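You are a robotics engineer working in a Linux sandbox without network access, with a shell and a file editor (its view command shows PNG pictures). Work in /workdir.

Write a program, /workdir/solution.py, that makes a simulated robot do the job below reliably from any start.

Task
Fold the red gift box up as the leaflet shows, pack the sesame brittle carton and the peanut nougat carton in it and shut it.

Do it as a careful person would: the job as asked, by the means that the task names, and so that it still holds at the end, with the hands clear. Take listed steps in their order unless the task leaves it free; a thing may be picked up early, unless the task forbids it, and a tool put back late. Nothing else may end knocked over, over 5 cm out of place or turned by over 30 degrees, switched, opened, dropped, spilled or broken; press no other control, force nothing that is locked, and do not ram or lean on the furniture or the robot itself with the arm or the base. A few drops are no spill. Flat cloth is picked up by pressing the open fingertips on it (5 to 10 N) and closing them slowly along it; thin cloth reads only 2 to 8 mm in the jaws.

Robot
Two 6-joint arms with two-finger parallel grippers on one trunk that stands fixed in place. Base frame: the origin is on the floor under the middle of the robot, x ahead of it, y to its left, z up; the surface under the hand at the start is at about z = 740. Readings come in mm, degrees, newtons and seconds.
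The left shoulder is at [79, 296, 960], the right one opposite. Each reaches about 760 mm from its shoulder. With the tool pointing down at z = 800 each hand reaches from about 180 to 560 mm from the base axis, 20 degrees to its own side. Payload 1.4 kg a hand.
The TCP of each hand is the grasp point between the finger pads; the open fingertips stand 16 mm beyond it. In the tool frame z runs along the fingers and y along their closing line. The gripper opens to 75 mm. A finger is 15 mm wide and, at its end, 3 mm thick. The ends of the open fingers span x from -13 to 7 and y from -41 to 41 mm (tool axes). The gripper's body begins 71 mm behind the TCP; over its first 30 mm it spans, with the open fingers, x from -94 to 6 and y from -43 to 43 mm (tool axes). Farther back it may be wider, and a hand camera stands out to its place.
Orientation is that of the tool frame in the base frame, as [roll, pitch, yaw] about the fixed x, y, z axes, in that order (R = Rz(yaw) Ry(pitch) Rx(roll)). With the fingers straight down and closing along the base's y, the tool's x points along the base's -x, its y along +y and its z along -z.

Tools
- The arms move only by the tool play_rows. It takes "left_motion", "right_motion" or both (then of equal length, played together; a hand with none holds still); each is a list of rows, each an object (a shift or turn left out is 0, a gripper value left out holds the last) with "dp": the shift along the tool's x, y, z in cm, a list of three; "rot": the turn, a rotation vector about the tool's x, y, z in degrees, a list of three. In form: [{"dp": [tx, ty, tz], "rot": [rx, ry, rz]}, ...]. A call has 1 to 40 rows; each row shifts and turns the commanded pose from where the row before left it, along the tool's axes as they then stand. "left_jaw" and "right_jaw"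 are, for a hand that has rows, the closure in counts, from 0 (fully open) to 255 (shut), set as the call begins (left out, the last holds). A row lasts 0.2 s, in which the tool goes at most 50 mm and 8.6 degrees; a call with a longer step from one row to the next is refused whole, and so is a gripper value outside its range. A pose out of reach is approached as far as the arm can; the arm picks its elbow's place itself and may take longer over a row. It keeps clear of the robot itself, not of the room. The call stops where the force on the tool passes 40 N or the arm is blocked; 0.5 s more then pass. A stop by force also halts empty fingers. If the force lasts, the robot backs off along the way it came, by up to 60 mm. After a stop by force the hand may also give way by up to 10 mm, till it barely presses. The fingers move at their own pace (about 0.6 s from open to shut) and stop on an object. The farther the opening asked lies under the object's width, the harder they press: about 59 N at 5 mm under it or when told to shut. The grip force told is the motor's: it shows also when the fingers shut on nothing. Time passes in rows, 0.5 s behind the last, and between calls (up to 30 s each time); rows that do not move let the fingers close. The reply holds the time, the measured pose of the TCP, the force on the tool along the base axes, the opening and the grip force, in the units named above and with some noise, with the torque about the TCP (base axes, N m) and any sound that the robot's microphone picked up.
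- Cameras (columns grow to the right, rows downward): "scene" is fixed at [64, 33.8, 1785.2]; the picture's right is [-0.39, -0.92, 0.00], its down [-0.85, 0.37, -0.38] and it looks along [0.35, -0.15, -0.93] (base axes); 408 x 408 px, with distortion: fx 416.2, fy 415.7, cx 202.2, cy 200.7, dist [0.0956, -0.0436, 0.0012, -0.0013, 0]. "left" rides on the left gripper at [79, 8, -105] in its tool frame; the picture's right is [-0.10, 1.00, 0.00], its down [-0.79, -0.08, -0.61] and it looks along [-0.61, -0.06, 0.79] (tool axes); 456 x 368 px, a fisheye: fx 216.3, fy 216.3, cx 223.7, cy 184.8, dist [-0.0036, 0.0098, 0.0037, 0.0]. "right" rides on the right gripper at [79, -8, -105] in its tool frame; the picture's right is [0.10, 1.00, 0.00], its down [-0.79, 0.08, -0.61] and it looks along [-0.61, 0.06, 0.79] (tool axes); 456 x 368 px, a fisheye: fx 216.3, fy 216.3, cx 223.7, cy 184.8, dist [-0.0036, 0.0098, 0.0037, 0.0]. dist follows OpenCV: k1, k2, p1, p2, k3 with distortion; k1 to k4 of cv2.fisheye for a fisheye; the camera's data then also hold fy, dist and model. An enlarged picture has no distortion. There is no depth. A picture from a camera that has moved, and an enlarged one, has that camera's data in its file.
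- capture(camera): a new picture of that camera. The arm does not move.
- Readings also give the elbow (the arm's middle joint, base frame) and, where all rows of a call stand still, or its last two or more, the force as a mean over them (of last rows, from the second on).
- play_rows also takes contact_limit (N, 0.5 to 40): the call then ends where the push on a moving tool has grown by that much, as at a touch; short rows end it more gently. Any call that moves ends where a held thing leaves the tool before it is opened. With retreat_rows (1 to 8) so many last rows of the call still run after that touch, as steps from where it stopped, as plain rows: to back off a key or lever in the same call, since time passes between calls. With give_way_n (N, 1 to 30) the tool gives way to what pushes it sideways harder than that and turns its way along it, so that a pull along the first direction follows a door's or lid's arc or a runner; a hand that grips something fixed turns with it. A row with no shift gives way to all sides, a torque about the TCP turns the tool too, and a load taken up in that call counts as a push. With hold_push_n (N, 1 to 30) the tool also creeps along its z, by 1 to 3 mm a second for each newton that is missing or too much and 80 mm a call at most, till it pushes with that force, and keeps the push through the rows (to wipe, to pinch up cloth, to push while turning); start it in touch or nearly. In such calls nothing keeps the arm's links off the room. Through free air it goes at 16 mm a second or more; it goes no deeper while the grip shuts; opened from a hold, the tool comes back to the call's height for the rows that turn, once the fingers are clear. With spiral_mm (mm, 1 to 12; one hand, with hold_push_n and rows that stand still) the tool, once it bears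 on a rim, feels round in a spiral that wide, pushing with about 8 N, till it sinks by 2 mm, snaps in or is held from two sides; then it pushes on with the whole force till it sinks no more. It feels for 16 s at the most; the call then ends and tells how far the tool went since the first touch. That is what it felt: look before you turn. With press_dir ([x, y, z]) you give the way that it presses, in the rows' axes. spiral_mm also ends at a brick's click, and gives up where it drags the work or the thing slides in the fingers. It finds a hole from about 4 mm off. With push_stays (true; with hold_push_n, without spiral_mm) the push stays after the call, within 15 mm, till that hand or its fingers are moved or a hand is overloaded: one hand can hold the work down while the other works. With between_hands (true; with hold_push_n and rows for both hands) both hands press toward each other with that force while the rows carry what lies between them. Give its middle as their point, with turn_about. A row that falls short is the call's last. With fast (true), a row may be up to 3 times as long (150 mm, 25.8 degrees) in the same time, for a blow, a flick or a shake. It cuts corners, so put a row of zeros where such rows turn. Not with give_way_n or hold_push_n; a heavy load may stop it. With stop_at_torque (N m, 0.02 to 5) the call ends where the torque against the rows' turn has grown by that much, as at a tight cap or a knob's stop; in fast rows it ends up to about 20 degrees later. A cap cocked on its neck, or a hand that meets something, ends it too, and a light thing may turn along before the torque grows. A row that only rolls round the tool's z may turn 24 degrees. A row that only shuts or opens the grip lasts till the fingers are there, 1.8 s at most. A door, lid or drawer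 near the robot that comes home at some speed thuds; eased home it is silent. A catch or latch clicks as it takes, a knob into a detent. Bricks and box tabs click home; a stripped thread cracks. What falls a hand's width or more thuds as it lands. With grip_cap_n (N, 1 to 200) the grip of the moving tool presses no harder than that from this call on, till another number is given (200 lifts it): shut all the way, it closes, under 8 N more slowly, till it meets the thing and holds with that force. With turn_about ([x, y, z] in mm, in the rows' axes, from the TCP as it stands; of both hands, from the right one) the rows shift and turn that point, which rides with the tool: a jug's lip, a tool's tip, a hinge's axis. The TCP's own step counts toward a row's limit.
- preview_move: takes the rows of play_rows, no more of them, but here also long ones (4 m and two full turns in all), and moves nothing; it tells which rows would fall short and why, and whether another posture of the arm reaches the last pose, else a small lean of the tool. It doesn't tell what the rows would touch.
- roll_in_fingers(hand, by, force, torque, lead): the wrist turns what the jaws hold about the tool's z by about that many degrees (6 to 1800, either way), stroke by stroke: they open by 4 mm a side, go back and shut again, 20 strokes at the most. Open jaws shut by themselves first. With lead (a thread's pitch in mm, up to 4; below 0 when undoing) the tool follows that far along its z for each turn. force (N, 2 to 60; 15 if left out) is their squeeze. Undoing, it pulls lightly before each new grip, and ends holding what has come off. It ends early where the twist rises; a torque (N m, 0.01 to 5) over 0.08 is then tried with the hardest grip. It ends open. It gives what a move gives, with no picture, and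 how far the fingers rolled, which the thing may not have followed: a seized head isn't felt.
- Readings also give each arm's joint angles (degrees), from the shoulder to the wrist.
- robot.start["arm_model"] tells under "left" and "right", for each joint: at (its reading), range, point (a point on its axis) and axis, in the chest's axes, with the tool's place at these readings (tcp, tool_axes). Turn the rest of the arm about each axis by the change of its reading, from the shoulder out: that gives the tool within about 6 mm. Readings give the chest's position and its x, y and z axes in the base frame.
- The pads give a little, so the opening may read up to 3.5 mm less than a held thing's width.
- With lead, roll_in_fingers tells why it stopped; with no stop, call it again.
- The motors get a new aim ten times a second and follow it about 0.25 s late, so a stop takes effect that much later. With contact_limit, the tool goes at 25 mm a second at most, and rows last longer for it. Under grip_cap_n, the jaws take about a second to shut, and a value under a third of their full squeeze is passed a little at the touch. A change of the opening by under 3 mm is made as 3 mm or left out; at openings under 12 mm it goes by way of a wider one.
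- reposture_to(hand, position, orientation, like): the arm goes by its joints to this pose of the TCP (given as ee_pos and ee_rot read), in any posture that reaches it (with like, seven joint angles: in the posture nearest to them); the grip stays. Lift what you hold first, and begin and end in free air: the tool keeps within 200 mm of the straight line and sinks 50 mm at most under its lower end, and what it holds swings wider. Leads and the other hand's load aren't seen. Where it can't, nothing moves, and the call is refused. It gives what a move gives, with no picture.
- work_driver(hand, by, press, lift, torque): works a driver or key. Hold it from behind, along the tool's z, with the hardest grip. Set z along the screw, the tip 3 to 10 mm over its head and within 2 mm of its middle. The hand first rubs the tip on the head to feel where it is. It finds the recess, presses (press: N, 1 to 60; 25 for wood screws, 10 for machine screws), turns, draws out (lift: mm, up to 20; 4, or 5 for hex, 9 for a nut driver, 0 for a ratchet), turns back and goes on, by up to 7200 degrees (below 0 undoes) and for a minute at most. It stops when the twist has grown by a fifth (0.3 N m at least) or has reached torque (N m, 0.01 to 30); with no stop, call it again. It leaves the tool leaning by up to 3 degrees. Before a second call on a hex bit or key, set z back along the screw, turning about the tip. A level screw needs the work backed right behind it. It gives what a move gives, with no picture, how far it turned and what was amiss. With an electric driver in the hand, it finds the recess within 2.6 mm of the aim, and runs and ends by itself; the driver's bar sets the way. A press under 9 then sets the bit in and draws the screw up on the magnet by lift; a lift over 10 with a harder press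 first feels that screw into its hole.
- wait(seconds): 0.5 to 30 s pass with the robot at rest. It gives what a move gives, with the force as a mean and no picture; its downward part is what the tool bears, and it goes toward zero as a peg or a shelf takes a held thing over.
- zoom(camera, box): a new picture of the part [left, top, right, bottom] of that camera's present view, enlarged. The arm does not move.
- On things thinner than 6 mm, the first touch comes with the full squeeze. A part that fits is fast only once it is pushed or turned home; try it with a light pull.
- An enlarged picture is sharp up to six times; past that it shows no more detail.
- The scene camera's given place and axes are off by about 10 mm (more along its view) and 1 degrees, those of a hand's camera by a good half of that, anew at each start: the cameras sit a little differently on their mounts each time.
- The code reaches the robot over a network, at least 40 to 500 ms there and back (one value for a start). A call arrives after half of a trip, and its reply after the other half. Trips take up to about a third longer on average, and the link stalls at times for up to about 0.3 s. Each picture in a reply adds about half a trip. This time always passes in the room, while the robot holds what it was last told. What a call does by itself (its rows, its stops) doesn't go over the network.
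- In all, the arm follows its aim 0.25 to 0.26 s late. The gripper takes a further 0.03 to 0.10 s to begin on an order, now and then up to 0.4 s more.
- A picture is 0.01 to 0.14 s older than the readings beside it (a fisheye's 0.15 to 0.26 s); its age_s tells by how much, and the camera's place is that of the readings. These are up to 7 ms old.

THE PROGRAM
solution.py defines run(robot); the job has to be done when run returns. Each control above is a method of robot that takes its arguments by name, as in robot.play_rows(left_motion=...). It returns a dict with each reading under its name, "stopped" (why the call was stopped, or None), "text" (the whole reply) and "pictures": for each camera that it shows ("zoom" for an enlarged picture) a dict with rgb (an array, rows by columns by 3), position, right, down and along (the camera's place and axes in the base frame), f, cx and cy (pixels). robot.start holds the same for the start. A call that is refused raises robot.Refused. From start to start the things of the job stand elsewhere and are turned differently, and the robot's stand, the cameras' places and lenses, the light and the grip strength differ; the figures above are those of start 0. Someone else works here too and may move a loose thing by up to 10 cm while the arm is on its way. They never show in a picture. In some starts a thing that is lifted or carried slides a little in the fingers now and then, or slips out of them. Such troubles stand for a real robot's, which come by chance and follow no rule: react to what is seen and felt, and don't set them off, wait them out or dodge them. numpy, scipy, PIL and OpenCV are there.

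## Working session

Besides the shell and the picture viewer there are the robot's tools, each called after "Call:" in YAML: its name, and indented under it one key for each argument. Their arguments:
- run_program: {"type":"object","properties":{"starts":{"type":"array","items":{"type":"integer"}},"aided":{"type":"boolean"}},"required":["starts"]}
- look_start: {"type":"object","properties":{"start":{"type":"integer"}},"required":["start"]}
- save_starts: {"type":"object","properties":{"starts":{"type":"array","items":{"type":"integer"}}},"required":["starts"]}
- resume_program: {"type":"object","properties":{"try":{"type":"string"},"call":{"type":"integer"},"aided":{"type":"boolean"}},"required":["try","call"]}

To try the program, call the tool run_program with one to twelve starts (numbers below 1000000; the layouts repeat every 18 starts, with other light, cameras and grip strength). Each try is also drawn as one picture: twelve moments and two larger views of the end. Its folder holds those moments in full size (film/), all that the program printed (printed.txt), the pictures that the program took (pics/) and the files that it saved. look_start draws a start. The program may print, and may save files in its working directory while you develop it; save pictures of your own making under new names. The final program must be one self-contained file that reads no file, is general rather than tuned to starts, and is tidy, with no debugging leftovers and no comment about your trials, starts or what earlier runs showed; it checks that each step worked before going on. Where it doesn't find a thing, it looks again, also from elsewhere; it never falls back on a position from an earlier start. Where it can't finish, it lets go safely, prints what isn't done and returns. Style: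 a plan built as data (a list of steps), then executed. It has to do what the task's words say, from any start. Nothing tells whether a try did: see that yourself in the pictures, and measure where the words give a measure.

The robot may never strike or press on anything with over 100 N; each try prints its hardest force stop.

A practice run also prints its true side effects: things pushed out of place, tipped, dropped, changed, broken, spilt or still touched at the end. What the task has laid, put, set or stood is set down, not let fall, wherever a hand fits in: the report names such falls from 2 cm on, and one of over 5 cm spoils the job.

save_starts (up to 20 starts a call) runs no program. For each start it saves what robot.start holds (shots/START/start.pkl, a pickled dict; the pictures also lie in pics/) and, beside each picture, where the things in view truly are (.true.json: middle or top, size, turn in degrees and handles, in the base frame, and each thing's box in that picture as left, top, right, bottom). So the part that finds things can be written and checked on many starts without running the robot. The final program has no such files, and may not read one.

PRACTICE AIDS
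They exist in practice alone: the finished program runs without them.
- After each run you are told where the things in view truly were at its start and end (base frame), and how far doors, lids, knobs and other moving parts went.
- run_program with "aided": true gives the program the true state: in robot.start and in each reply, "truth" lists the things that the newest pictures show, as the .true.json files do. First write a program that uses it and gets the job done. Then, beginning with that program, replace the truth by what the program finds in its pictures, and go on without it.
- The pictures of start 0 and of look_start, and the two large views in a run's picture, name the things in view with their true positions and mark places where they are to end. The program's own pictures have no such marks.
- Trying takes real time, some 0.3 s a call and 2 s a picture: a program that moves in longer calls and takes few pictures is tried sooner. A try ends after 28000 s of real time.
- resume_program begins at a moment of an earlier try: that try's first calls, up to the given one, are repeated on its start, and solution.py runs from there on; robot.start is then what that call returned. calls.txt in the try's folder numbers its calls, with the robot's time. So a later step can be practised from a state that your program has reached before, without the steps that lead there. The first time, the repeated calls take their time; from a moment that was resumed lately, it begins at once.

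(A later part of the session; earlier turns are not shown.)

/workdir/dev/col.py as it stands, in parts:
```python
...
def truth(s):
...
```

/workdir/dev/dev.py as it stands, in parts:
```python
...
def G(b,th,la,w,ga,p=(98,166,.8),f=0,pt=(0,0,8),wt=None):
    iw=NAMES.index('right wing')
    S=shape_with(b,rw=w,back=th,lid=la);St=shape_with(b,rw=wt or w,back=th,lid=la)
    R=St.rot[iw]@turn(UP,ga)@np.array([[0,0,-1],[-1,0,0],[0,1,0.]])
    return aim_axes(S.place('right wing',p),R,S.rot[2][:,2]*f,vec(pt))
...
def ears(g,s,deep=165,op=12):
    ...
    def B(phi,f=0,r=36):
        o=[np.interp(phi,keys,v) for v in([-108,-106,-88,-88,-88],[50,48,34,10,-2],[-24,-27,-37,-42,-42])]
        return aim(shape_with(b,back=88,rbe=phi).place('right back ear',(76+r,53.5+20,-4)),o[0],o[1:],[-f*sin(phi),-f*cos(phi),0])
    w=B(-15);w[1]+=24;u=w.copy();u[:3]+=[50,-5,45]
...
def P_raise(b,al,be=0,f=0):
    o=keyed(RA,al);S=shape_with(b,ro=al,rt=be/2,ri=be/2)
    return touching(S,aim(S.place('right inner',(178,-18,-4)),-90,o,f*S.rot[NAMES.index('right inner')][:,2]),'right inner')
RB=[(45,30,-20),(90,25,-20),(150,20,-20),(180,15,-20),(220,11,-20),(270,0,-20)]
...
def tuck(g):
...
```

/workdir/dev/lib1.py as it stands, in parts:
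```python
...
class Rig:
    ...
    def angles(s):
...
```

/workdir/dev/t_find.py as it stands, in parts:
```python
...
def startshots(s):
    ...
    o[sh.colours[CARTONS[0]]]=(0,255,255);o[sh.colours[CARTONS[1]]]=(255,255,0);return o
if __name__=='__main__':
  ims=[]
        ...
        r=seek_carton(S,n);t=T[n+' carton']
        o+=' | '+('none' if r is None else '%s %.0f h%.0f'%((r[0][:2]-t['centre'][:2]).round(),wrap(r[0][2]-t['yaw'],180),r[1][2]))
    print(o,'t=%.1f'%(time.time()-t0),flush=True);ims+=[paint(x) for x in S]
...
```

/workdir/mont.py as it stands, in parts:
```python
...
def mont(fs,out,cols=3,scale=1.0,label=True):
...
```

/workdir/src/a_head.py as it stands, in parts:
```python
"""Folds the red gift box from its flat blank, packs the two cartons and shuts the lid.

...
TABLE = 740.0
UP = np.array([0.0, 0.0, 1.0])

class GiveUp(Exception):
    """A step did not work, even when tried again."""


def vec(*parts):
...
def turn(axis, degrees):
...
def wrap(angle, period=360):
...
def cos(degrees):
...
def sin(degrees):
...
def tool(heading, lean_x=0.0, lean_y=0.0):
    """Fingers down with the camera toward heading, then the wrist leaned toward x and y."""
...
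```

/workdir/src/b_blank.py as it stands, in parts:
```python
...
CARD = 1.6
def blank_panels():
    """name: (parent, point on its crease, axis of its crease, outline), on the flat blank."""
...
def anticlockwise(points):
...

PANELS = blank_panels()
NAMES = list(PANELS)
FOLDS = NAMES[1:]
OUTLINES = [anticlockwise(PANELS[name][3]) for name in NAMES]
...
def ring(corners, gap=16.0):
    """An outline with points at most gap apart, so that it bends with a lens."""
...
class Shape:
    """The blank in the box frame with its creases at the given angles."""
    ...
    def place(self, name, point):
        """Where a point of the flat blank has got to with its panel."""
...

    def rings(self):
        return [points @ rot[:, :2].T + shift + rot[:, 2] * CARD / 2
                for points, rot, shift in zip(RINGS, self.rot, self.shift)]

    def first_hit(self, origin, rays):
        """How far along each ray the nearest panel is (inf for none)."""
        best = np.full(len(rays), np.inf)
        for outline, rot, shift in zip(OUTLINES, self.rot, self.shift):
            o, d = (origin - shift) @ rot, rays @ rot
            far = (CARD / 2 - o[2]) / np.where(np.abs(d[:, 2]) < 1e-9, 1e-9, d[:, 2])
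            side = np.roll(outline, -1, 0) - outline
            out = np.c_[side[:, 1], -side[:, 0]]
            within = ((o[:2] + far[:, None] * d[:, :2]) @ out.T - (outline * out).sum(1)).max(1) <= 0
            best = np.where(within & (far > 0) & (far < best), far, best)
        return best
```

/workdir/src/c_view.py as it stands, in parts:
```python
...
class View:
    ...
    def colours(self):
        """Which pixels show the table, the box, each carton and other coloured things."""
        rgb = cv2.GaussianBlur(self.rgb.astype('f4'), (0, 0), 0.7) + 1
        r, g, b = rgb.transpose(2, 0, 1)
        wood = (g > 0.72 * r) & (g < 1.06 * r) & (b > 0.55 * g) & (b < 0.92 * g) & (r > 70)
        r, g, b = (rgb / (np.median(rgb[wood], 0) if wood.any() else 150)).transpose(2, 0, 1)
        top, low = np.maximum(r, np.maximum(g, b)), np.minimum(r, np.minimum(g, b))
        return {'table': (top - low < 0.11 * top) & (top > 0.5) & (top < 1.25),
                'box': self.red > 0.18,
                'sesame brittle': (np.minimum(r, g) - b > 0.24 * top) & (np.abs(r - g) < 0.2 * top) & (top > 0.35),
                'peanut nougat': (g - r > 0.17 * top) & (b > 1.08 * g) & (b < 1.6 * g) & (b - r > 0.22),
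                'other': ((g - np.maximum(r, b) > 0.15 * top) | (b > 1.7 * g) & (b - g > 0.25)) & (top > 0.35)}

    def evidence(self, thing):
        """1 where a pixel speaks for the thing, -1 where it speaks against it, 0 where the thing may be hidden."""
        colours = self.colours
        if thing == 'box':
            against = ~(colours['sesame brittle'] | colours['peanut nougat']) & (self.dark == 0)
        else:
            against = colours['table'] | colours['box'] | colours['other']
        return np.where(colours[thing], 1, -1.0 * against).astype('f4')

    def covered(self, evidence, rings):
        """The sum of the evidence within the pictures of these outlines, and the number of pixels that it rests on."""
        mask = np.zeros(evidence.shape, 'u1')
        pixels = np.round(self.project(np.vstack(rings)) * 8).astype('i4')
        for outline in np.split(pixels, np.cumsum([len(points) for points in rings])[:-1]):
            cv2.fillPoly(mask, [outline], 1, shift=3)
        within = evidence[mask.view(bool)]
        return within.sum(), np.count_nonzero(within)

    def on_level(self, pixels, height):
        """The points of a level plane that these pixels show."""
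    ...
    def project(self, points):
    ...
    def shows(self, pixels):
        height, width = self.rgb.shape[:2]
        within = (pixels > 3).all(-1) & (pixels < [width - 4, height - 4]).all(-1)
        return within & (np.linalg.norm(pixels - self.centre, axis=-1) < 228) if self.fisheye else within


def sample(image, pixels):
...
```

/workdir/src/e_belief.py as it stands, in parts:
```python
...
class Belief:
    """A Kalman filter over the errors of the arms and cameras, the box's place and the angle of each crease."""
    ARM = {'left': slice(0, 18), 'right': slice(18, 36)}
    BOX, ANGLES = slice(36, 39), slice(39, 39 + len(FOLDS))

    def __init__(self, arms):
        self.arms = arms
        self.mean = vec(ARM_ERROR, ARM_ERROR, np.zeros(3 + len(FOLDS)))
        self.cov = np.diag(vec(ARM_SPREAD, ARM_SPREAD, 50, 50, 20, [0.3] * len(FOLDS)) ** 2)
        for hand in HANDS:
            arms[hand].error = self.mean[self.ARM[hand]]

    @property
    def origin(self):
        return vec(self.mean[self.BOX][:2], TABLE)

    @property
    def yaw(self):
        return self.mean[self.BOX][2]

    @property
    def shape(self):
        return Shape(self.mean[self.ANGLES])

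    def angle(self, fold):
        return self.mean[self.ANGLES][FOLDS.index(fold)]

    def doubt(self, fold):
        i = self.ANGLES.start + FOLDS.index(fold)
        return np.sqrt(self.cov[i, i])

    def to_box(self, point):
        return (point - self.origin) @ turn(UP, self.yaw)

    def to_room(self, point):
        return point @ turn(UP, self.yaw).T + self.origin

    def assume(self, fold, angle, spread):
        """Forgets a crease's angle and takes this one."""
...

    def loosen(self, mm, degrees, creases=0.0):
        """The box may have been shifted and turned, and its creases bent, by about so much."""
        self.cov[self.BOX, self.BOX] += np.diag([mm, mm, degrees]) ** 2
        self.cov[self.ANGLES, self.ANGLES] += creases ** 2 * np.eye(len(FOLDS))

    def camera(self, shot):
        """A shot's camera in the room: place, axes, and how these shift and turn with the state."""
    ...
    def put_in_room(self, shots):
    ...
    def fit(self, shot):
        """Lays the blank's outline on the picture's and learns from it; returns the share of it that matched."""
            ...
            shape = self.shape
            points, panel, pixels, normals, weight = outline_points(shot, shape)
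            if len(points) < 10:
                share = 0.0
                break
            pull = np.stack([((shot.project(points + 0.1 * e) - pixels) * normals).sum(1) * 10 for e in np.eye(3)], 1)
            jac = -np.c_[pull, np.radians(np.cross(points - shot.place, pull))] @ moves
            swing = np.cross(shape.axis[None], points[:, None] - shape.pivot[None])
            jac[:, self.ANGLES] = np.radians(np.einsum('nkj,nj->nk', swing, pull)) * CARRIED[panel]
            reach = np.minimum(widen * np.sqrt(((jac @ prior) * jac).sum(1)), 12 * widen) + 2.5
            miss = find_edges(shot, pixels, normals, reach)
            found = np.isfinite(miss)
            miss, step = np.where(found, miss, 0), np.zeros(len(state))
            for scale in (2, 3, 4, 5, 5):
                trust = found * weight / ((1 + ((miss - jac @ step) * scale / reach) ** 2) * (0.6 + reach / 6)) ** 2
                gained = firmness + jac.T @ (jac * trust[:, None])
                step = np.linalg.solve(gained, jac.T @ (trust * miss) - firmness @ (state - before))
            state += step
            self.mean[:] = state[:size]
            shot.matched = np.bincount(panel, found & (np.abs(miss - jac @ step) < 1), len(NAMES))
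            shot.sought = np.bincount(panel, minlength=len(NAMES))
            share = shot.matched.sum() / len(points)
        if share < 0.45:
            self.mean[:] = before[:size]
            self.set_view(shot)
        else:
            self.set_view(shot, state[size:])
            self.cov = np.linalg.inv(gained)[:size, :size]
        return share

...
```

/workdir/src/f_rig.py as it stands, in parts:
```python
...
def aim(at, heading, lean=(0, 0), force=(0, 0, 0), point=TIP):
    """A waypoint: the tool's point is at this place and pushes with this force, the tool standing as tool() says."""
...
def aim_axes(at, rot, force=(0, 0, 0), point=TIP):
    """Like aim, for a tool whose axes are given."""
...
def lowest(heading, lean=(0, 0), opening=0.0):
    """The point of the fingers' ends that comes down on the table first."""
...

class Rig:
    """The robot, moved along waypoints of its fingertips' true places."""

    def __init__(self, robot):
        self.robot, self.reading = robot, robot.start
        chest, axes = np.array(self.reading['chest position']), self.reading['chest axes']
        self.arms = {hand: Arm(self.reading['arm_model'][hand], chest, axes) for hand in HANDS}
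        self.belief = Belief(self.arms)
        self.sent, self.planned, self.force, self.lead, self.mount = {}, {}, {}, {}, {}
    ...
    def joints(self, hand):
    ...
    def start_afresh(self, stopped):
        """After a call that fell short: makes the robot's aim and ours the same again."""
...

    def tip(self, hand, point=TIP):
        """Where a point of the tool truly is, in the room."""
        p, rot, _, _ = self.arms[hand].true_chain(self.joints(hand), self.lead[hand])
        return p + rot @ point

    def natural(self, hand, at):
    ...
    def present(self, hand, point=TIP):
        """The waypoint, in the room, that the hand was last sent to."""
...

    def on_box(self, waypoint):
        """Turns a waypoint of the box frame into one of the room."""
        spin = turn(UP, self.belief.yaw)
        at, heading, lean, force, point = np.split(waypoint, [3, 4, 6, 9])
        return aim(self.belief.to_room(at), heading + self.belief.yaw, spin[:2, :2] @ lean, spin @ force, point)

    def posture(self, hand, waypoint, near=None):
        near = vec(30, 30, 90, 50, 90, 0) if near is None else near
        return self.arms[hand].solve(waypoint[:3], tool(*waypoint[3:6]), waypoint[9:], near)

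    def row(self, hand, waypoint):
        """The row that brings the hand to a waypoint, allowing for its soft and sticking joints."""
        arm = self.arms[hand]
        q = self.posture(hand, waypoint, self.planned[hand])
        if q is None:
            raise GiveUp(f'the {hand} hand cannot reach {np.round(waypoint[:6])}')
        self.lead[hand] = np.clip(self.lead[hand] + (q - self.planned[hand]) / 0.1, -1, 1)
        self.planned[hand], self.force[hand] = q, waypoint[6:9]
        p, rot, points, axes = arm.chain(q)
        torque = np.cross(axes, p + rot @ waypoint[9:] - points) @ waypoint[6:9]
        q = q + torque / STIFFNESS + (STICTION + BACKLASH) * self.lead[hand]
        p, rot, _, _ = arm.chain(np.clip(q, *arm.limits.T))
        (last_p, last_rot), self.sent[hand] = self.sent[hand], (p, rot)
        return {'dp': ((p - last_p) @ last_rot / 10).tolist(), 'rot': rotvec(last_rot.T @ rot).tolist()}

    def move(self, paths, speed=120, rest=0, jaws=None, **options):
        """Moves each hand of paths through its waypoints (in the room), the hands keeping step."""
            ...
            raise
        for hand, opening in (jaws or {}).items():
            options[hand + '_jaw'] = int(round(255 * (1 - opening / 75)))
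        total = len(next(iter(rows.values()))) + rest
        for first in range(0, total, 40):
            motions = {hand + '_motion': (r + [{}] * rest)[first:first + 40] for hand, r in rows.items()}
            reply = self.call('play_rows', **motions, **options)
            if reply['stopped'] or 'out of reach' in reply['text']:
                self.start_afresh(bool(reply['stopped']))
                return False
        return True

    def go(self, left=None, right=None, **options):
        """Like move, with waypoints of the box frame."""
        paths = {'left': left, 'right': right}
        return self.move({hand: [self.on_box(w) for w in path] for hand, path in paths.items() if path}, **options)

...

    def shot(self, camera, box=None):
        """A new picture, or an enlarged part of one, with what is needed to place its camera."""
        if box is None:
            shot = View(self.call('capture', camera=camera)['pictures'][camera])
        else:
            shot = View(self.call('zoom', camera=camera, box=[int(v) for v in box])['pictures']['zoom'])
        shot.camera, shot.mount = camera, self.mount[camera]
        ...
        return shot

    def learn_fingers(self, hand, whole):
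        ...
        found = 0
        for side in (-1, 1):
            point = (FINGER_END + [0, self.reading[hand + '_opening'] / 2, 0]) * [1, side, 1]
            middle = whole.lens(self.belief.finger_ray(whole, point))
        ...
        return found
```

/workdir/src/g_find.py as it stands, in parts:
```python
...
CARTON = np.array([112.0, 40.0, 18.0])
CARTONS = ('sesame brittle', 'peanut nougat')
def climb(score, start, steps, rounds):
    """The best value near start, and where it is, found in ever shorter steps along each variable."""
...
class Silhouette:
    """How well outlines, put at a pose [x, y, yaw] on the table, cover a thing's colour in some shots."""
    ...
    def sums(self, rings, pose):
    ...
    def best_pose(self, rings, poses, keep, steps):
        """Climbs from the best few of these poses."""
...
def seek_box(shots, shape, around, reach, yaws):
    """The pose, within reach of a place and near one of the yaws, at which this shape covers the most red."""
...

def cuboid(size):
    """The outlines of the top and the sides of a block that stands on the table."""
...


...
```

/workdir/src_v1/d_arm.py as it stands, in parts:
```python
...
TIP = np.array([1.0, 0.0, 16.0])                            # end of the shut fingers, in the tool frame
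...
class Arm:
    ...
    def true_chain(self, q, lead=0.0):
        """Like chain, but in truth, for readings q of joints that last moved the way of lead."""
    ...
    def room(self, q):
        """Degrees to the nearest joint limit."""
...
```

View /workdir/pics/m0.png

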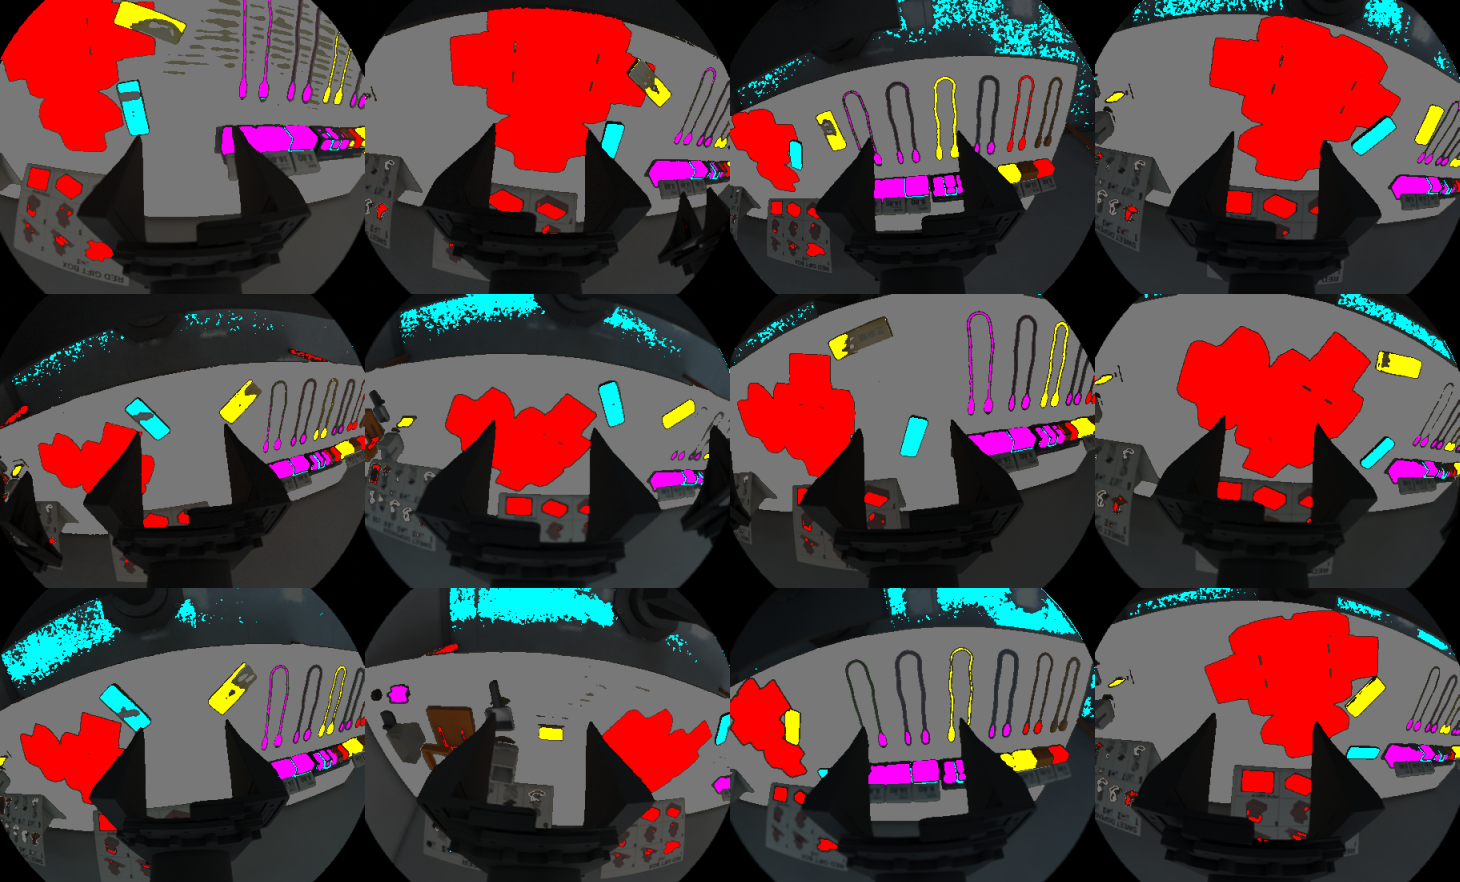

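```bash
cd /workdir; python3 - <<'E'
p='src/a_head.py';s=open(p).read()
s=s.replace('''class GiveUp(Exception):
    """A step did not work, even when tried again."""''','''class Setback(Exception):
    """Something did not go as planned; the step may be tried again."""''')
open(p,'w').write(s)

p='src/c_view.py';s=open(p).read()
s=s.replace("(g - r > 0.17 * top) & (b > 1.08 * g)","(g - r > 0.23 * top) & (b > 1.08 * g)")
s=s.replace("'other': ((g - np.maximum(r, b) > 0.15 * top) | (b > 1.7 * g) & (b - g > 0.25)) & (top > 0.35)}","""'other': ((g - np.maximum(r, b) > 0.1 * top) | (b > 1.7 * g) & (b - g > 0.25)) & (top > 0.35),
                'glare': top > 1.15}""")
s=s.replace('''        """Which pixels show the table, the box, each carton and other coloured things."""''','''        """Which pixels show the table, the box, each carton, other coloured things and glare."""''')
s=s.replace('''            against = ~(colours['sesame brittle'] | colours['peanut nougat']) & (self.dark == 0)
        else:
            against = colours['table'] | colours['box'] | colours['other']
        return np.where(colours[thing], 1, -1.0 * against).astype('f4')''','''            rest = -1.0 * (~(colours['sesame brittle'] | colours['peanut nougat']) & (self.dark == 0))
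        else:
            rest = np.where(colours['table'] | colours['box'] | colours['other'], -1, 0.4 * colours['glare'])
        return np.where(colours[thing], 1, rest).astype('f4')''')
open(p,'w').write(s)

p='src/e_belief.py';s=open(p).read()
s=s.replace('''    BOX, ANGLES = slice(36, 39), slice(39, 39 + len(FOLDS))
''','''    BOX, ANGLES, BLANK = slice(36, 39), slice(39, None), slice(36, None)
''')
s=s.replace('''    @property
    def origin(self):''','''    @property
    def pose(self):
        return self.mean[self.BOX].copy()

    @property
    def origin(self):''')
s=s.replace('''    def doubt(self, fold):
        i = self.ANGLES.start + FOLDS.index(fold)
        return np.sqrt(self.cov[i, i])

''','')
s=s.replace('''    def to_room(self, point):
        return point @ turn(UP, self.yaw).T + self.origin

''','')
s=s.replace('''    def loosen(self, mm, degrees, creases=0.0):
        """The box may have been shifted and turned, and its creases bent, by about so much."""
        self.cov[self.BOX, self.BOX] += np.diag([mm, mm, degrees]) ** 2
        self.cov[self.ANGLES, self.ANGLES] += creases ** 2 * np.eye(len(FOLDS))
''','''    def loosen(self, mm):
        """The box may have slid by about so much, and the creases that are bent may have crept."""
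        bent = np.abs(self.mean[self.ANGLES]) > 3
        self.cov[self.BLANK, self.BLANK] += np.diag(vec(mm, mm, mm / 2.5, 1.2 * bent)) ** 2
''')
s=s.replace("jac[:, self.ANGLES] = np.radians(","jac[:, self.ANGLES.start:size] = np.radians(")
s=s.replace('''            shot.matched = np.bincount(panel, found & (np.abs(miss - jac @ step) < 1), len(NAMES))
            shot.sought = np.bincount(panel, minlength=len(NAMES))
            share = shot.matched.sum() / len(points)
''','''            share = np.mean(found & (np.abs(miss - jac @ step) < 1))
''')
open(p,'w').write(s)

p='src/f_rig.py';s=open(p).read()
s=s.replace('GiveUp','Setback')
a=s.index('    def on_box(self');b=s.index('    def posture(')
s=s[:a]+s[b:]
s=s.replace('''class Rig:''','''def shifted(waypoint, x=0.0, y=0.0, z=0.0):
    return waypoint + vec(x, y, z, np.zeros(9))


def pushing(waypoint, force):
    return vec(waypoint[:6], force, waypoint[9:])


def backed_off(waypoint, mm):
    """The waypoint drawn back along the fingers, with no push."""
    return pushing(shifted(waypoint, *-mm * tool(*waypoint[3:6])[:, 2]), np.zeros(3))


def in_room(hand, waypoint, frame):
    """A waypoint written for the right hand in a frame [x, y, yaw] on the table; the left takes its mirror image."""
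    if hand == 'left':
        waypoint = waypoint * [-1, 1, 1, -1, -1, 1, -1, 1, 1, 1, -1, 1] + 180 * np.eye(12)[3]
    spin = turn(UP, frame[2])
    at, heading, lean, force, point = np.split(waypoint, [3, 4, 6, 9])
    return aim(spin @ at + vec(frame[:2], TABLE), heading + frame[2], spin[:2, :2] @ lean, spin @ force, point)


class Rig:''')
s=s.replace('''    def tip(self, hand, point=TIP):
        """Where a point of the tool truly is, in the room."""
        p, rot, _, _ = self.arms[hand].true_chain(self.joints(hand), self.lead[hand])
        return p + rot @ point
''','''    def opening(self, hand):
        return self.reading[hand + '_opening']

    def felt(self, hand, point=TIP):
        """Where a point of the tool truly is in the box frame, mirrored for the left hand as its waypoints are."""
        side = 1 if hand == 'right' else -1
        p, rot, _, _ = self.arms[hand].true_chain(self.joints(hand), self.lead[hand])
        return self.belief.to_box(p + rot @ (point * [1, side, 1])) * [side, 1, 1]
''')
s=s.replace('''    def row(self, hand''','''    def reaches(self, hand, waypoints):
        postures = (self.posture(hand, waypoint) for waypoint in waypoints)
        return all(q is not None and self.arms[hand].room(q) > 4 for q in postures)

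    def row(self, hand''')
s=s.replace('''                self.start_afresh(bool(reply['stopped']))
                return False
        return True
''','''                self.start_afresh(bool(reply['stopped']))
                raise Setback(f'a move fell short ({reply["stopped"] or "out of reach"})')
''')
a=s.index('    def go(self');b=s.index('    def shot(')
s=s[:a]+'''    def go(self, paths, frame=None, **options):
        """Like move, with waypoints as in_room takes them; the frame is the box's unless given."""
        frame = self.belief.pose if frame is None else frame
        self.move({hand: [in_room(hand, w, frame) for w in path] for hand, path in paths.items()}, **options)

    def jaws(self, openings, **options):
        self.move({hand: [self.present(hand)] for hand in openings}, jaws=openings, rest=4, **options)

'''+s[b:]
s=s.replace("self.reading[hand + '_opening'] / 2, 0]","self.opening(hand) / 2, 0]")
open(p,'w').write(s)

p='src/g_find.py';s=open(p).read()
a=s.index('def cuboid')
s=s[:a]+'''def match_box(belief, shots, drift):
    """Brings the believed box onto the red in these shots; returns the share of its outline that then fits."""
    belief.put_in_room(shots)
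    silhouette = Silhouette(shots, 'box')
    expected = belief.mean[belief.BLANK].copy()
    spread = vec(drift, drift, drift / 2.5, np.sqrt(np.diag(belief.cov)[belief.ANGLES]))
    doubtful = np.flatnonzero(spread[3:] > 4) + 3

    def score(state):
        surprise = np.log1p(((state - expected) / spread) ** 2).sum()
        return silhouette.score(Shape(state[3:]).rings(), state[:3]) - 40 * surprise

    steps = np.zeros(len(expected))
    steps[:3], steps[doubtful] = (6, 6, 3), 8
    state = climb(score, expected, steps, 2)[1]
    for i in doubtful:
        state = max((state + change * np.eye(len(state))[i] for change in range(-96, 49, 8)), key=score)
    belief.mean[belief.BLANK] = climb(score, state, steps, 4)[1]
    belief.loosen(max(drift, np.linalg.norm(belief.pose - expected[:3]) / 3))
    return np.mean([belief.fit(shot) for shot in shots])


class Table:
    """A map of the table top: where it is, and where nothing stands on it but the things of the job."""
    CELL = 4.0
    CORNER = np.array([40.0, -400.0])

    def __init__(self, shots):
        cells = np.moveaxis(np.indices((185, 235)), 0, -1)
        points = np.dstack([self.CORNER + cells * self.CELL, np.full(cells.shape[:2], TABLE)])
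        bare, other = np.zeros((2, *cells.shape[:2]), 'u1')
        for shot in shots:
            pixels, colours = shot.project(points), shot.colours
            bare |= shot.shows(pixels) & sample((colours['table'] | colours['box']).astype('u1'), pixels)
            other |= shot.shows(pixels) & sample(colours['other'].astype('u1'), pixels)
        bare = cv2.morphologyEx(cv2.morphologyEx(bare, cv2.MORPH_OPEN, np.ones((3, 3))), cv2.MORPH_CLOSE, np.ones((3, 3)))
        self.top = cv2.morphologyEx(bare, cv2.MORPH_CLOSE, np.ones((19, 19)))
        self.free = bare & (1 - other)
        ahead = np.abs(points[0, :, 1]) < 160
        self.front = self.CORNER[0] + self.CELL * np.median(np.argmax(self.top[:, ahead], 0))

    def read(self, layer, points):
        """A layer's values at these points of the room; 0 off the map."""
        cells = np.round((points[..., :2] - self.CORNER) / self.CELL).astype(int)
        within = np.clip(cells, 0, np.subtract(layer.shape, 1))
        return layer[within[..., 0], within[..., 1]] * (cells == within).all(-1)

    def layer(self, rings):
        """The cells within these outlines."""
        layer = np.zeros_like(self.free)
        for points in rings:
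            cells = (points[:, :2] - self.CORNER) / self.CELL
            cv2.fillPoly(layer, [np.round(cells[:, ::-1] * 8).astype('i4')], 1, shift=3)
        return layer

    def clearance(self, taken):
        """How far each cell is from the nearest one that is taken."""
        return cv2.distanceTransform((taken == 0).astype('u1'), cv2.DIST_L2, 5) * self.CELL


def cuboid(size):
    """The outlines of the top and the sides of a block that stands on the table."""
    foot = np.array([[1, 1, 0], [-1, 1, 0], [-1, -1, 0], [1, -1, 0]]) * size / 2
    top = foot + size * UP
    return [ring(top, 40)] + [ring(np.array([foot[i - 1], foot[i], top[i], top[i - 1]]), 40) for i in range(4)]


def seek_carton(shots, name, table):
    """The pose [x, y, yaw] of a carton and its size as it lies, or None."""
    poses = []
    for shot in shots:
        mask = cv2.morphologyEx(shot.colours[name].astype('u1'), cv2.MORPH_CLOSE, np.ones((3, 3)))
        _, labels, stats, _ = cv2.connectedComponentsWithStats(cv2.erode(mask, np.ones((3, 3))))
        for label in np.argsort(-stats[1:, cv2.CC_STAT_AREA])[:6] + 1:
            points = shot.on_level(np.argwhere(labels == label)[:, ::-1], TABLE + 14)[:, :2]
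            if len(points) > 40 and table.read(table.top, points).mean() > 0.7:
                along = np.linalg.eigh(np.cov(points.T))[1][:, 1]
                poses.append(vec(points.mean(0), np.degrees(np.arctan2(along[1], along[0]))))
    if not poses:
        return None
    silhouette = Silhouette(shots, name)
    flat, on_edge = CARTON, CARTON[[0, 2, 1]]
    score, pose = silhouette.best_pose(cuboid(flat), poses, 3, (8, 8, 8))
    other_score, other_pose = silhouette.best_pose(cuboid(on_edge), [pose], 1, (8, 8, 8))
    pose, size = (other_pose, on_edge) if other_score > 1.05 * score else (pose, flat)
    score, pixels = silhouette.sums(cuboid(size), pose)
    return (pose, size) if score > max(0.45 * pixels, 150) else None


'''
open(p,'w').write(s)
E
cat > src/h_pose.py <<'E'
# ---------------------------------------------------------------- where the hands go
# All in the box frame and written for the right hand; the left hand takes the mirror image.

WATCH = aim((150, -40, 150), -20, (35, -12))
OTHER_WATCH = aim((170, -70, 190), -60, (10, -15))
SURVEY = [aim((200, -40, 210), -90), aim((190, 10, 190), -65, (10, -18))]
CLOSE_VIEWS = [aim((40, -40, 150), -70), aim((60, -60, 110), -10, (20, 0)),
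               aim((10, -50, 110), -120, (5, -20)), aim((30, 0, 100), -50, (25, -20))]
ASIDE = aim((260, -50, 190), -70, (10, -5))

FINGER_BACK = ring(np.array([(6.5, -62), (6.5, 16), (-4, 16), (-14, 2), (-30, -18), (-48, -34), (-65, -43), (-90, -50)]), 2)
FINGER_THICKNESS = np.interp(-FINGER_BACK[:, 1], [-16, 0, 15, 35, 55, 70], [3, 5.5, 8, 15, 23, 24])


def folded(**angles):
    """The blank with these creases, on both sides alike, at these angles and the others flat."""
    return Shape([angles.get(fold.split(' ', 1)[-1].replace(' ', '_'), 0) for fold in FOLDS])


def keyed(keys, at):
    """The row of a table at this value of its first column."""
    keys = np.array(keys, float)
    return np.array([np.interp(at, keys[:, 0], column) for column in keys.T[1:]])


def touching(shape, name, waypoint, opening=0.0, sides=(-1, 1)):
    """The waypoint, shifted square to a panel till the fingers just touch the panel's outer face."""
    fingers = np.vstack([np.c_[FINGER_BACK[:, 0], side * (opening / 2 + thick), FINGER_BACK[:, 1]]
                         for side in sides for thick in (0 * FINGER_THICKNESS, FINGER_THICKNESS)])
    i = NAMES.index(name)
    points = ((fingers - waypoint[9:]) @ tool(*waypoint[3:6]).T + waypoint[:3] - shape.shift[i]) @ shape.rot[i]
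    over = within(OUTLINES[i], points[:, :2])
    return shifted(waypoint, *-shape.normal(name) * points[over, 2].max()) if over.any() else waypoint


def pinching(shape, name, at, bearing, force=(0, 0, 0), point=TIP):
    """The fingers either side of a panel at a point of it, coming from this bearing on the flat blank."""
    rot = shape.rot[NAMES.index(name)] @ turn(UP, bearing) @ np.array([[0, 0, -1], [-1, 0, 0], [0, 1, 0]])
    return aim_axes(shape.place(name, (*at, CARD / 2)), rot, force, point)


def pinning(at, heading, lean):
    """Both open fingertips on the flat card, the hand leaning toward its camera."""
    lean = lean * vec(cos(heading), sin(heading))
    return aim(vec(at, 1), heading, lean, point=lowest(heading, lean))


ON_BACK_WALL = pinning((5, 60), 0, 28)
ON_LID = pinning((45, 165), -35, 25)
ON_SIDE_WALL = pinning((178, -5), 0, 32)


def lid_lift(back, lid, wing, force=0.0):
    """The pinch on the wing by which the lid and the back wall are raised; it swivels as they rise."""
    shape = folded(back=back, lid=lid, wing=wing)
    bearing = np.interp(back, [0, 15, 30, 45, 60, 75], [-15, -12, 0, 15, 32, 48])
    return pinching(shape, 'right wing', (98, 166), bearing, force * shape.normal('back'), vec(0, 0, 8))


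def front_push(angle):
    shape = folded(front=angle)
    return aim(shape.place('front', (30, -99.5, -2)), 0, (10, -25), np.interp(angle, [30, 100], [1, 3]) * shape.normal('front'))


EAR_WAYS = {   # the ear's angle, the hand's heading and lean, and the angle to which the ear's wall gives
    'front': [(-10, -120, 30, 0, 88), (45, -105, 33, -8, 90), (90, -55, 33, -16, 87), (125, -28, 20, -8, 82),
              (160, -20, 5, -2, 78)],
    'back': [(-15, -108, 50, -24, 88), (55, -106, 48, -27, 88), (95, -88, 34, -37, 86), (125, -88, 10, -42, 80),
             (165, -88, -2, -42, 77)]}


def ear_push(wall, angle):
    heading, lean_x, lean_y, upright = keyed(EAR_WAYS[wall], angle)
    shape, name = folded(**{wall: upright, wall + '_ear': angle}), f'right {wall} ear'
    way = 1 if wall == 'front' else -1
    force = np.interp(angle, [0, 90], [0.3, 1.2]) * vec(-sin(angle), way * cos(angle), 0)
    return touching(shape, name, aim(shape.place(name, (114.5, -way * 73.5, -4)), heading, (lean_x, lean_y), force))


def ear_pinch(back, ear, force=(0, 0, 0)):
    return pinching(folded(back=back, back_ear=ear), 'right back ear', (106, 86.5), 55, force)


def wall_pinch(y=-53.8, z=37.0, tilt=0.0):
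    """The pinch on the front wall; tilt lifts the box's far side."""
    rot, pivot = turn((0, 1, 0), tilt), vec(78, 0, 0)
    return aim_axes(pivot + rot @ (vec(46, y, z) - pivot) + UP * tilt / 4, rot @ tool(0, 29, 0))


def side_push(outer, rest, force):
    """The shut fingers under the side wall; rest is the bend of its other two creases together."""
    shape = folded(outer=outer, top=rest / 2, inner=rest / 2)
    lean = keyed([(8, 47, -18), (45, 40, -18), (90, 20, -20)], outer)
    start = aim(shape.place('right inner', (178, -18, -4)), -90, lean, force * shape.normal('right inner'))
    return touching(shape, 'right inner', start)


def side_roll(angle, outer=90.0, force=0.0):
    """The inner one of the open fingers behind the inner wall, which stands at this angle to the floor."""
    shape = folded(outer=outer, top=(angle - outer) / 2, inner=(angle - outer) / 2)
    lean = np.interp(angle, [45, 90, 150, 180, 220, 270], [30, 25, 20, 15, 11, 0]), -20
    start = aim(shape.place('right inner', (181, -20, -3)), -90, lean, force * shape.normal('right inner'), TIP + [0, 26.5, 0])
    return touching(shape, 'right inner', start, 50, (1,))


def side_squeeze(x=75.6, z=16.0, force=0.0):
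    """The fingers astride the doubled side wall."""
    return aim((x, -20, z), -90, (0, -20), (0, 0, -force))


def wing_pinch(lid, wing, force=0.0):
    return pinching(folded(back=89.5, lid=lid, wing=wing), 'right wing', (101, 178), 24, (0, 0, -force))


def tuck_pinch(lid, tuck, force=0.0):
    return pinching(folded(back=89.5, lid=lid, tuck=tuck), 'tuck', (42, 244), 25, (0, 0, -force))


def lid_corner(lid, out=0.0, off=0.0, up=0.0, force=(0, 0, 0)):
    """One finger behind the lid and the other, 50 mm ahead of it, on the wing."""
    shape = folded(back=89.5, lid=lid)
    rot = turn((1, 0, 0), np.interp(lid, [-15, 10, 50], [12, 15, 40])) @ tool(-135, 20, 20)
    start = aim_axes(shape.place('lid', (68.5, 175.6, 33)), rot, force, vec(6, -25, 16))
    return shifted(touching(shape, 'lid', start, 50, (1,)), *vec(out, 0, 0) + shape.rot[NAMES.index('lid')] @ vec(0, up, -off))


def ridge_span(tuck):
    """The opening of fingers that hold lid and tuck 32 mm either side of their crease."""
    return 64 * cos(tuck / 2) + CARD * sin(tuck / 2)


def ridge_grip(lid, tuck, lean=None, force=0.0):
    """The fingers astride the crease between lid and tuck."""
    rot = turn((1, 0, 0), lid + tuck / 2 - 90 if lean is None else lean) @ tool(0, 8, 0)
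    at = folded(back=89.5, lid=lid, tuck=tuck).place('tuck', (25, 248.4, 0))
    return aim_axes(at, rot, (0, 0, -force), vec(5, ridge_span(tuck) / 2, 16))


def lid_press(lid, opening, force=0.0):
    """The rear one of the open fingers on the lid."""
    at = folded(back=89.5, lid=lid).place('lid', (15, 184.4, 0))
    return aim(at, 0, (8, 0), (0, 0, -force), vec(5, -opening / 2, 16))


E
python3 - <<'E'
p='/workdir/src/b_blank.py';s=open(p).read()
s=s.replace('''            side = np.roll(outline, -1, 0) - outline
            out = np.c_[side[:, 1], -side[:, 0]]
            within = ((o[:2] + far[:, None] * d[:, :2]) @ out.T - (outline * out).sum(1)).max(1) <= 0
            best = np.where(within & (far > 0) & (far < best), far, best)
''','''            best = np.where(within(outline, o[:2] + far[:, None] * d[:, :2]) & (far > 0) & (far < best), far, best)
''')
s=s.replace('''PANELS = blank_panels()''','''def within(outline, points):
    """Which points lie within a convex outline that runs anticlockwise."""
    side = np.roll(outline, -1, 0) - outline
    out = np.c_[side[:, 1], -side[:, 0]]
    return (points @ out.T - (outline * out).sum(1)).max(1) <= 0


PANELS = blank_panels()''')
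s=s.replace('''    def rings(self):''','''    def normal(self, name):
        """The way that a panel's inner face looks."""
        return self.rot[NAMES.index(name)][:, 2]

    def rings(self):''')
open(p,'w').write(s)
p='/workdir/src/c_view.py';s=open(p).read()
s=s.replace('''        within = evidence[mask.view(bool)]
        return within.sum(), np.count_nonzero(within)''','''        values = evidence[mask.view(bool)]
        return values.sum(), np.count_nonzero(values)''')
s=s.replace('''        within = (pixels > 3).all(-1) & (pixels < [width - 4, height - 4]).all(-1)
        return within & (np.linalg.norm(pixels - self.centre, axis=-1) < 228) if self.fisheye else within''','''        framed = (pixels > 3).all(-1) & (pixels < [width - 4, height - 4]).all(-1)
        return framed & (np.linalg.norm(pixels - self.centre, axis=-1) < 228)''')
open(p,'w').write(s)
p='/workdir/src/g_find.py';s=open(p).read()
s=s.replace('''        within = np.clip(cells, 0, np.subtract(layer.shape, 1))
        return layer[within[..., 0], within[..., 1]] * (cells == within).all(-1)''','''        nearest = np.clip(cells, 0, np.subtract(layer.shape, 1))
        return layer[nearest[..., 0], nearest[..., 1]] * (cells == nearest).all(-1)''')
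open(p,'w').write(s)
E
cat > dev/t_find2.py <<'E'
exec(open('/workdir/dev/t_find.py').read().split("if __name__")[0])
ims=[]
for s in map(int,sys.argv[1:]):
    g,S=startshots(s);b=g.belief;T=truth(s);t0=time.time();b.put_in_room(S)
    b.mean[b.BOX]=seek_box(S,b.shape,(400,-80),150,range(0,360,15));t=T['red gift box'];tp=vec(t['centre'][:2],t['yaw'])
    sh=[b.fit(x) for x in S];b.put_in_room(S);tb=Table(S)
    o='%d front %.0f'%(s,tb.front)
    for n in CARTONS:
        r=seek_carton(S,n,tb);t=T[n+' carton']
        o+=' | '+('none' if r is None else '%s %.0f h%.0f'%((r[0][:2]-t['centre'][:2]).round(),wrap(r[0][2]-t['yaw'],180),r[1][2]))
    print(o,flush=True);ims.append(np.dstack([tb.free*255,tb.free*255,tb.top*255])[::-1,::-1].copy())
mont(ims,'pics/m0.png',6,1)
E
python3 dev/t_find2.py $(seq 0 17)
```

```text
0 front 244 | [4. 9.] 2 h18 | [4. 6.] 0 h18
1 front 160 | [-4.  2.] 0 h18 | [-3.  3.] 0 h18
2 front 284 | [-2. -5.] -0 h18 | [  4. -11.] -1 h18
3 front 152 | [-3. -7.] -1 h18 | [-1. -6.] -1 h18
4 front 152 | [3. 1.] -2 h18 | [ 3. -3.] -1 h18
5 front 232 | [-1.  0.] -1 h18 | [-1. -6.] -2 h18
6 front 192 | [2. 2.] 0 h18 | [ 2. -1.] -0 h18
7 front 232 | [-1. -5.] -2 h18 | [ 0. -9.] -2 h18
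8 front 156 | none | [-2.  1.] -0 h18
9 front 244 | [0. 4.] 2 h18 | [6. 8.] -2 h18
10 front 196 | [ 4. -2.] 1 h18 | [5. 3.] 2 h18
11 front 272 | [-20.   5.] 2 h18 | [-10.   4.] 2 h18
12 front 232 | none | [-11.   1.] 0 h18
13 front 188 | [-5.  1.] 0 h18 | [-7.  8.] -0 h18
14 front 292 | [10.  0.] -0 h18 | [11. -1.] -5 h18
15 front 184 | [-6. -4.] -1 h18 | [-6.  0.] 1 h18
16 front 148 | [-5.  4.] -1 h18 | [-5.  4.] -1 h18
17 front 196 | [ 8. -2.] -1 h18 | [ 7. -4.] 0 h18
```

View /workdir/pics/m0.png

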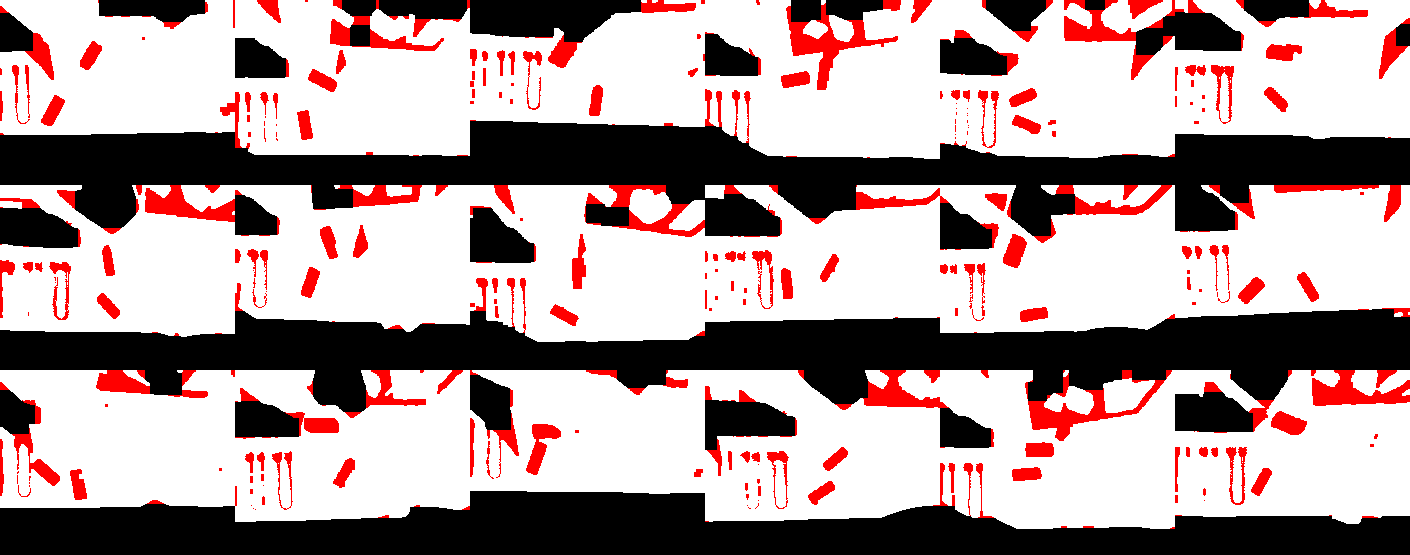

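```bash
cd /workdir; ls runs | tail -40 | tr '\n' ' '; ls runs/034*/pics | head -20 | tr '\n' ' '; grep -h look runs/034*/printed.txt | head -3; python3 mont.py 3 1 shots/14/pics/000_left.png $(ls runs/034*/pics/*left.png | head -1) $(ls runs/034*/pics/*scene.png | head -1)
```

```text
015_start14 016_start14 017_start14 018_start14 019_start14 020_start14 021_start14 022_start14 023_start14 024_start14 025_start14 026_start14 027_start14 028_start14 029_start14 030_start14 031_start14 032_start14 033_start14 034_start14 035_start14 036_start14 037_start14 038_start14 039_start14 040_start14 041_start14 042_start14 043_start14 044_start14 045_start14 046_start14 047_start14 048_start14 049_start14 050_start14 051_start14 052_start14 053_start14 054_start14 042_right.json 042_right.png 045_left.json 045_left.png 054_left.json 054_left.png 056_scene.json 056_scene.png 057_left.json 057_left.png 061_right.json 061_right.png 067_right.json 067_right.png 070_scene.json 070_scene.png 071_right.json 071_right.png 076_scene.json 076_scene.png  look  left 0.99/115 [393.8  -1.1 -88.6] ([394.0, -1.0, 741.0], -88.0, 0) |  | 
 look  left 0.98/113 [394.9  -1.  -88.4] ([396.0, 0.0, 741.0], -88.0, 0) | front=31.9(1.0) | front=31.5
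 look  right 1.00/98 [395.9  -0.6 -88.4] ([396.0, 0.0, 741.0], -88.0, 0) | front=31.6(1.0) | 
```

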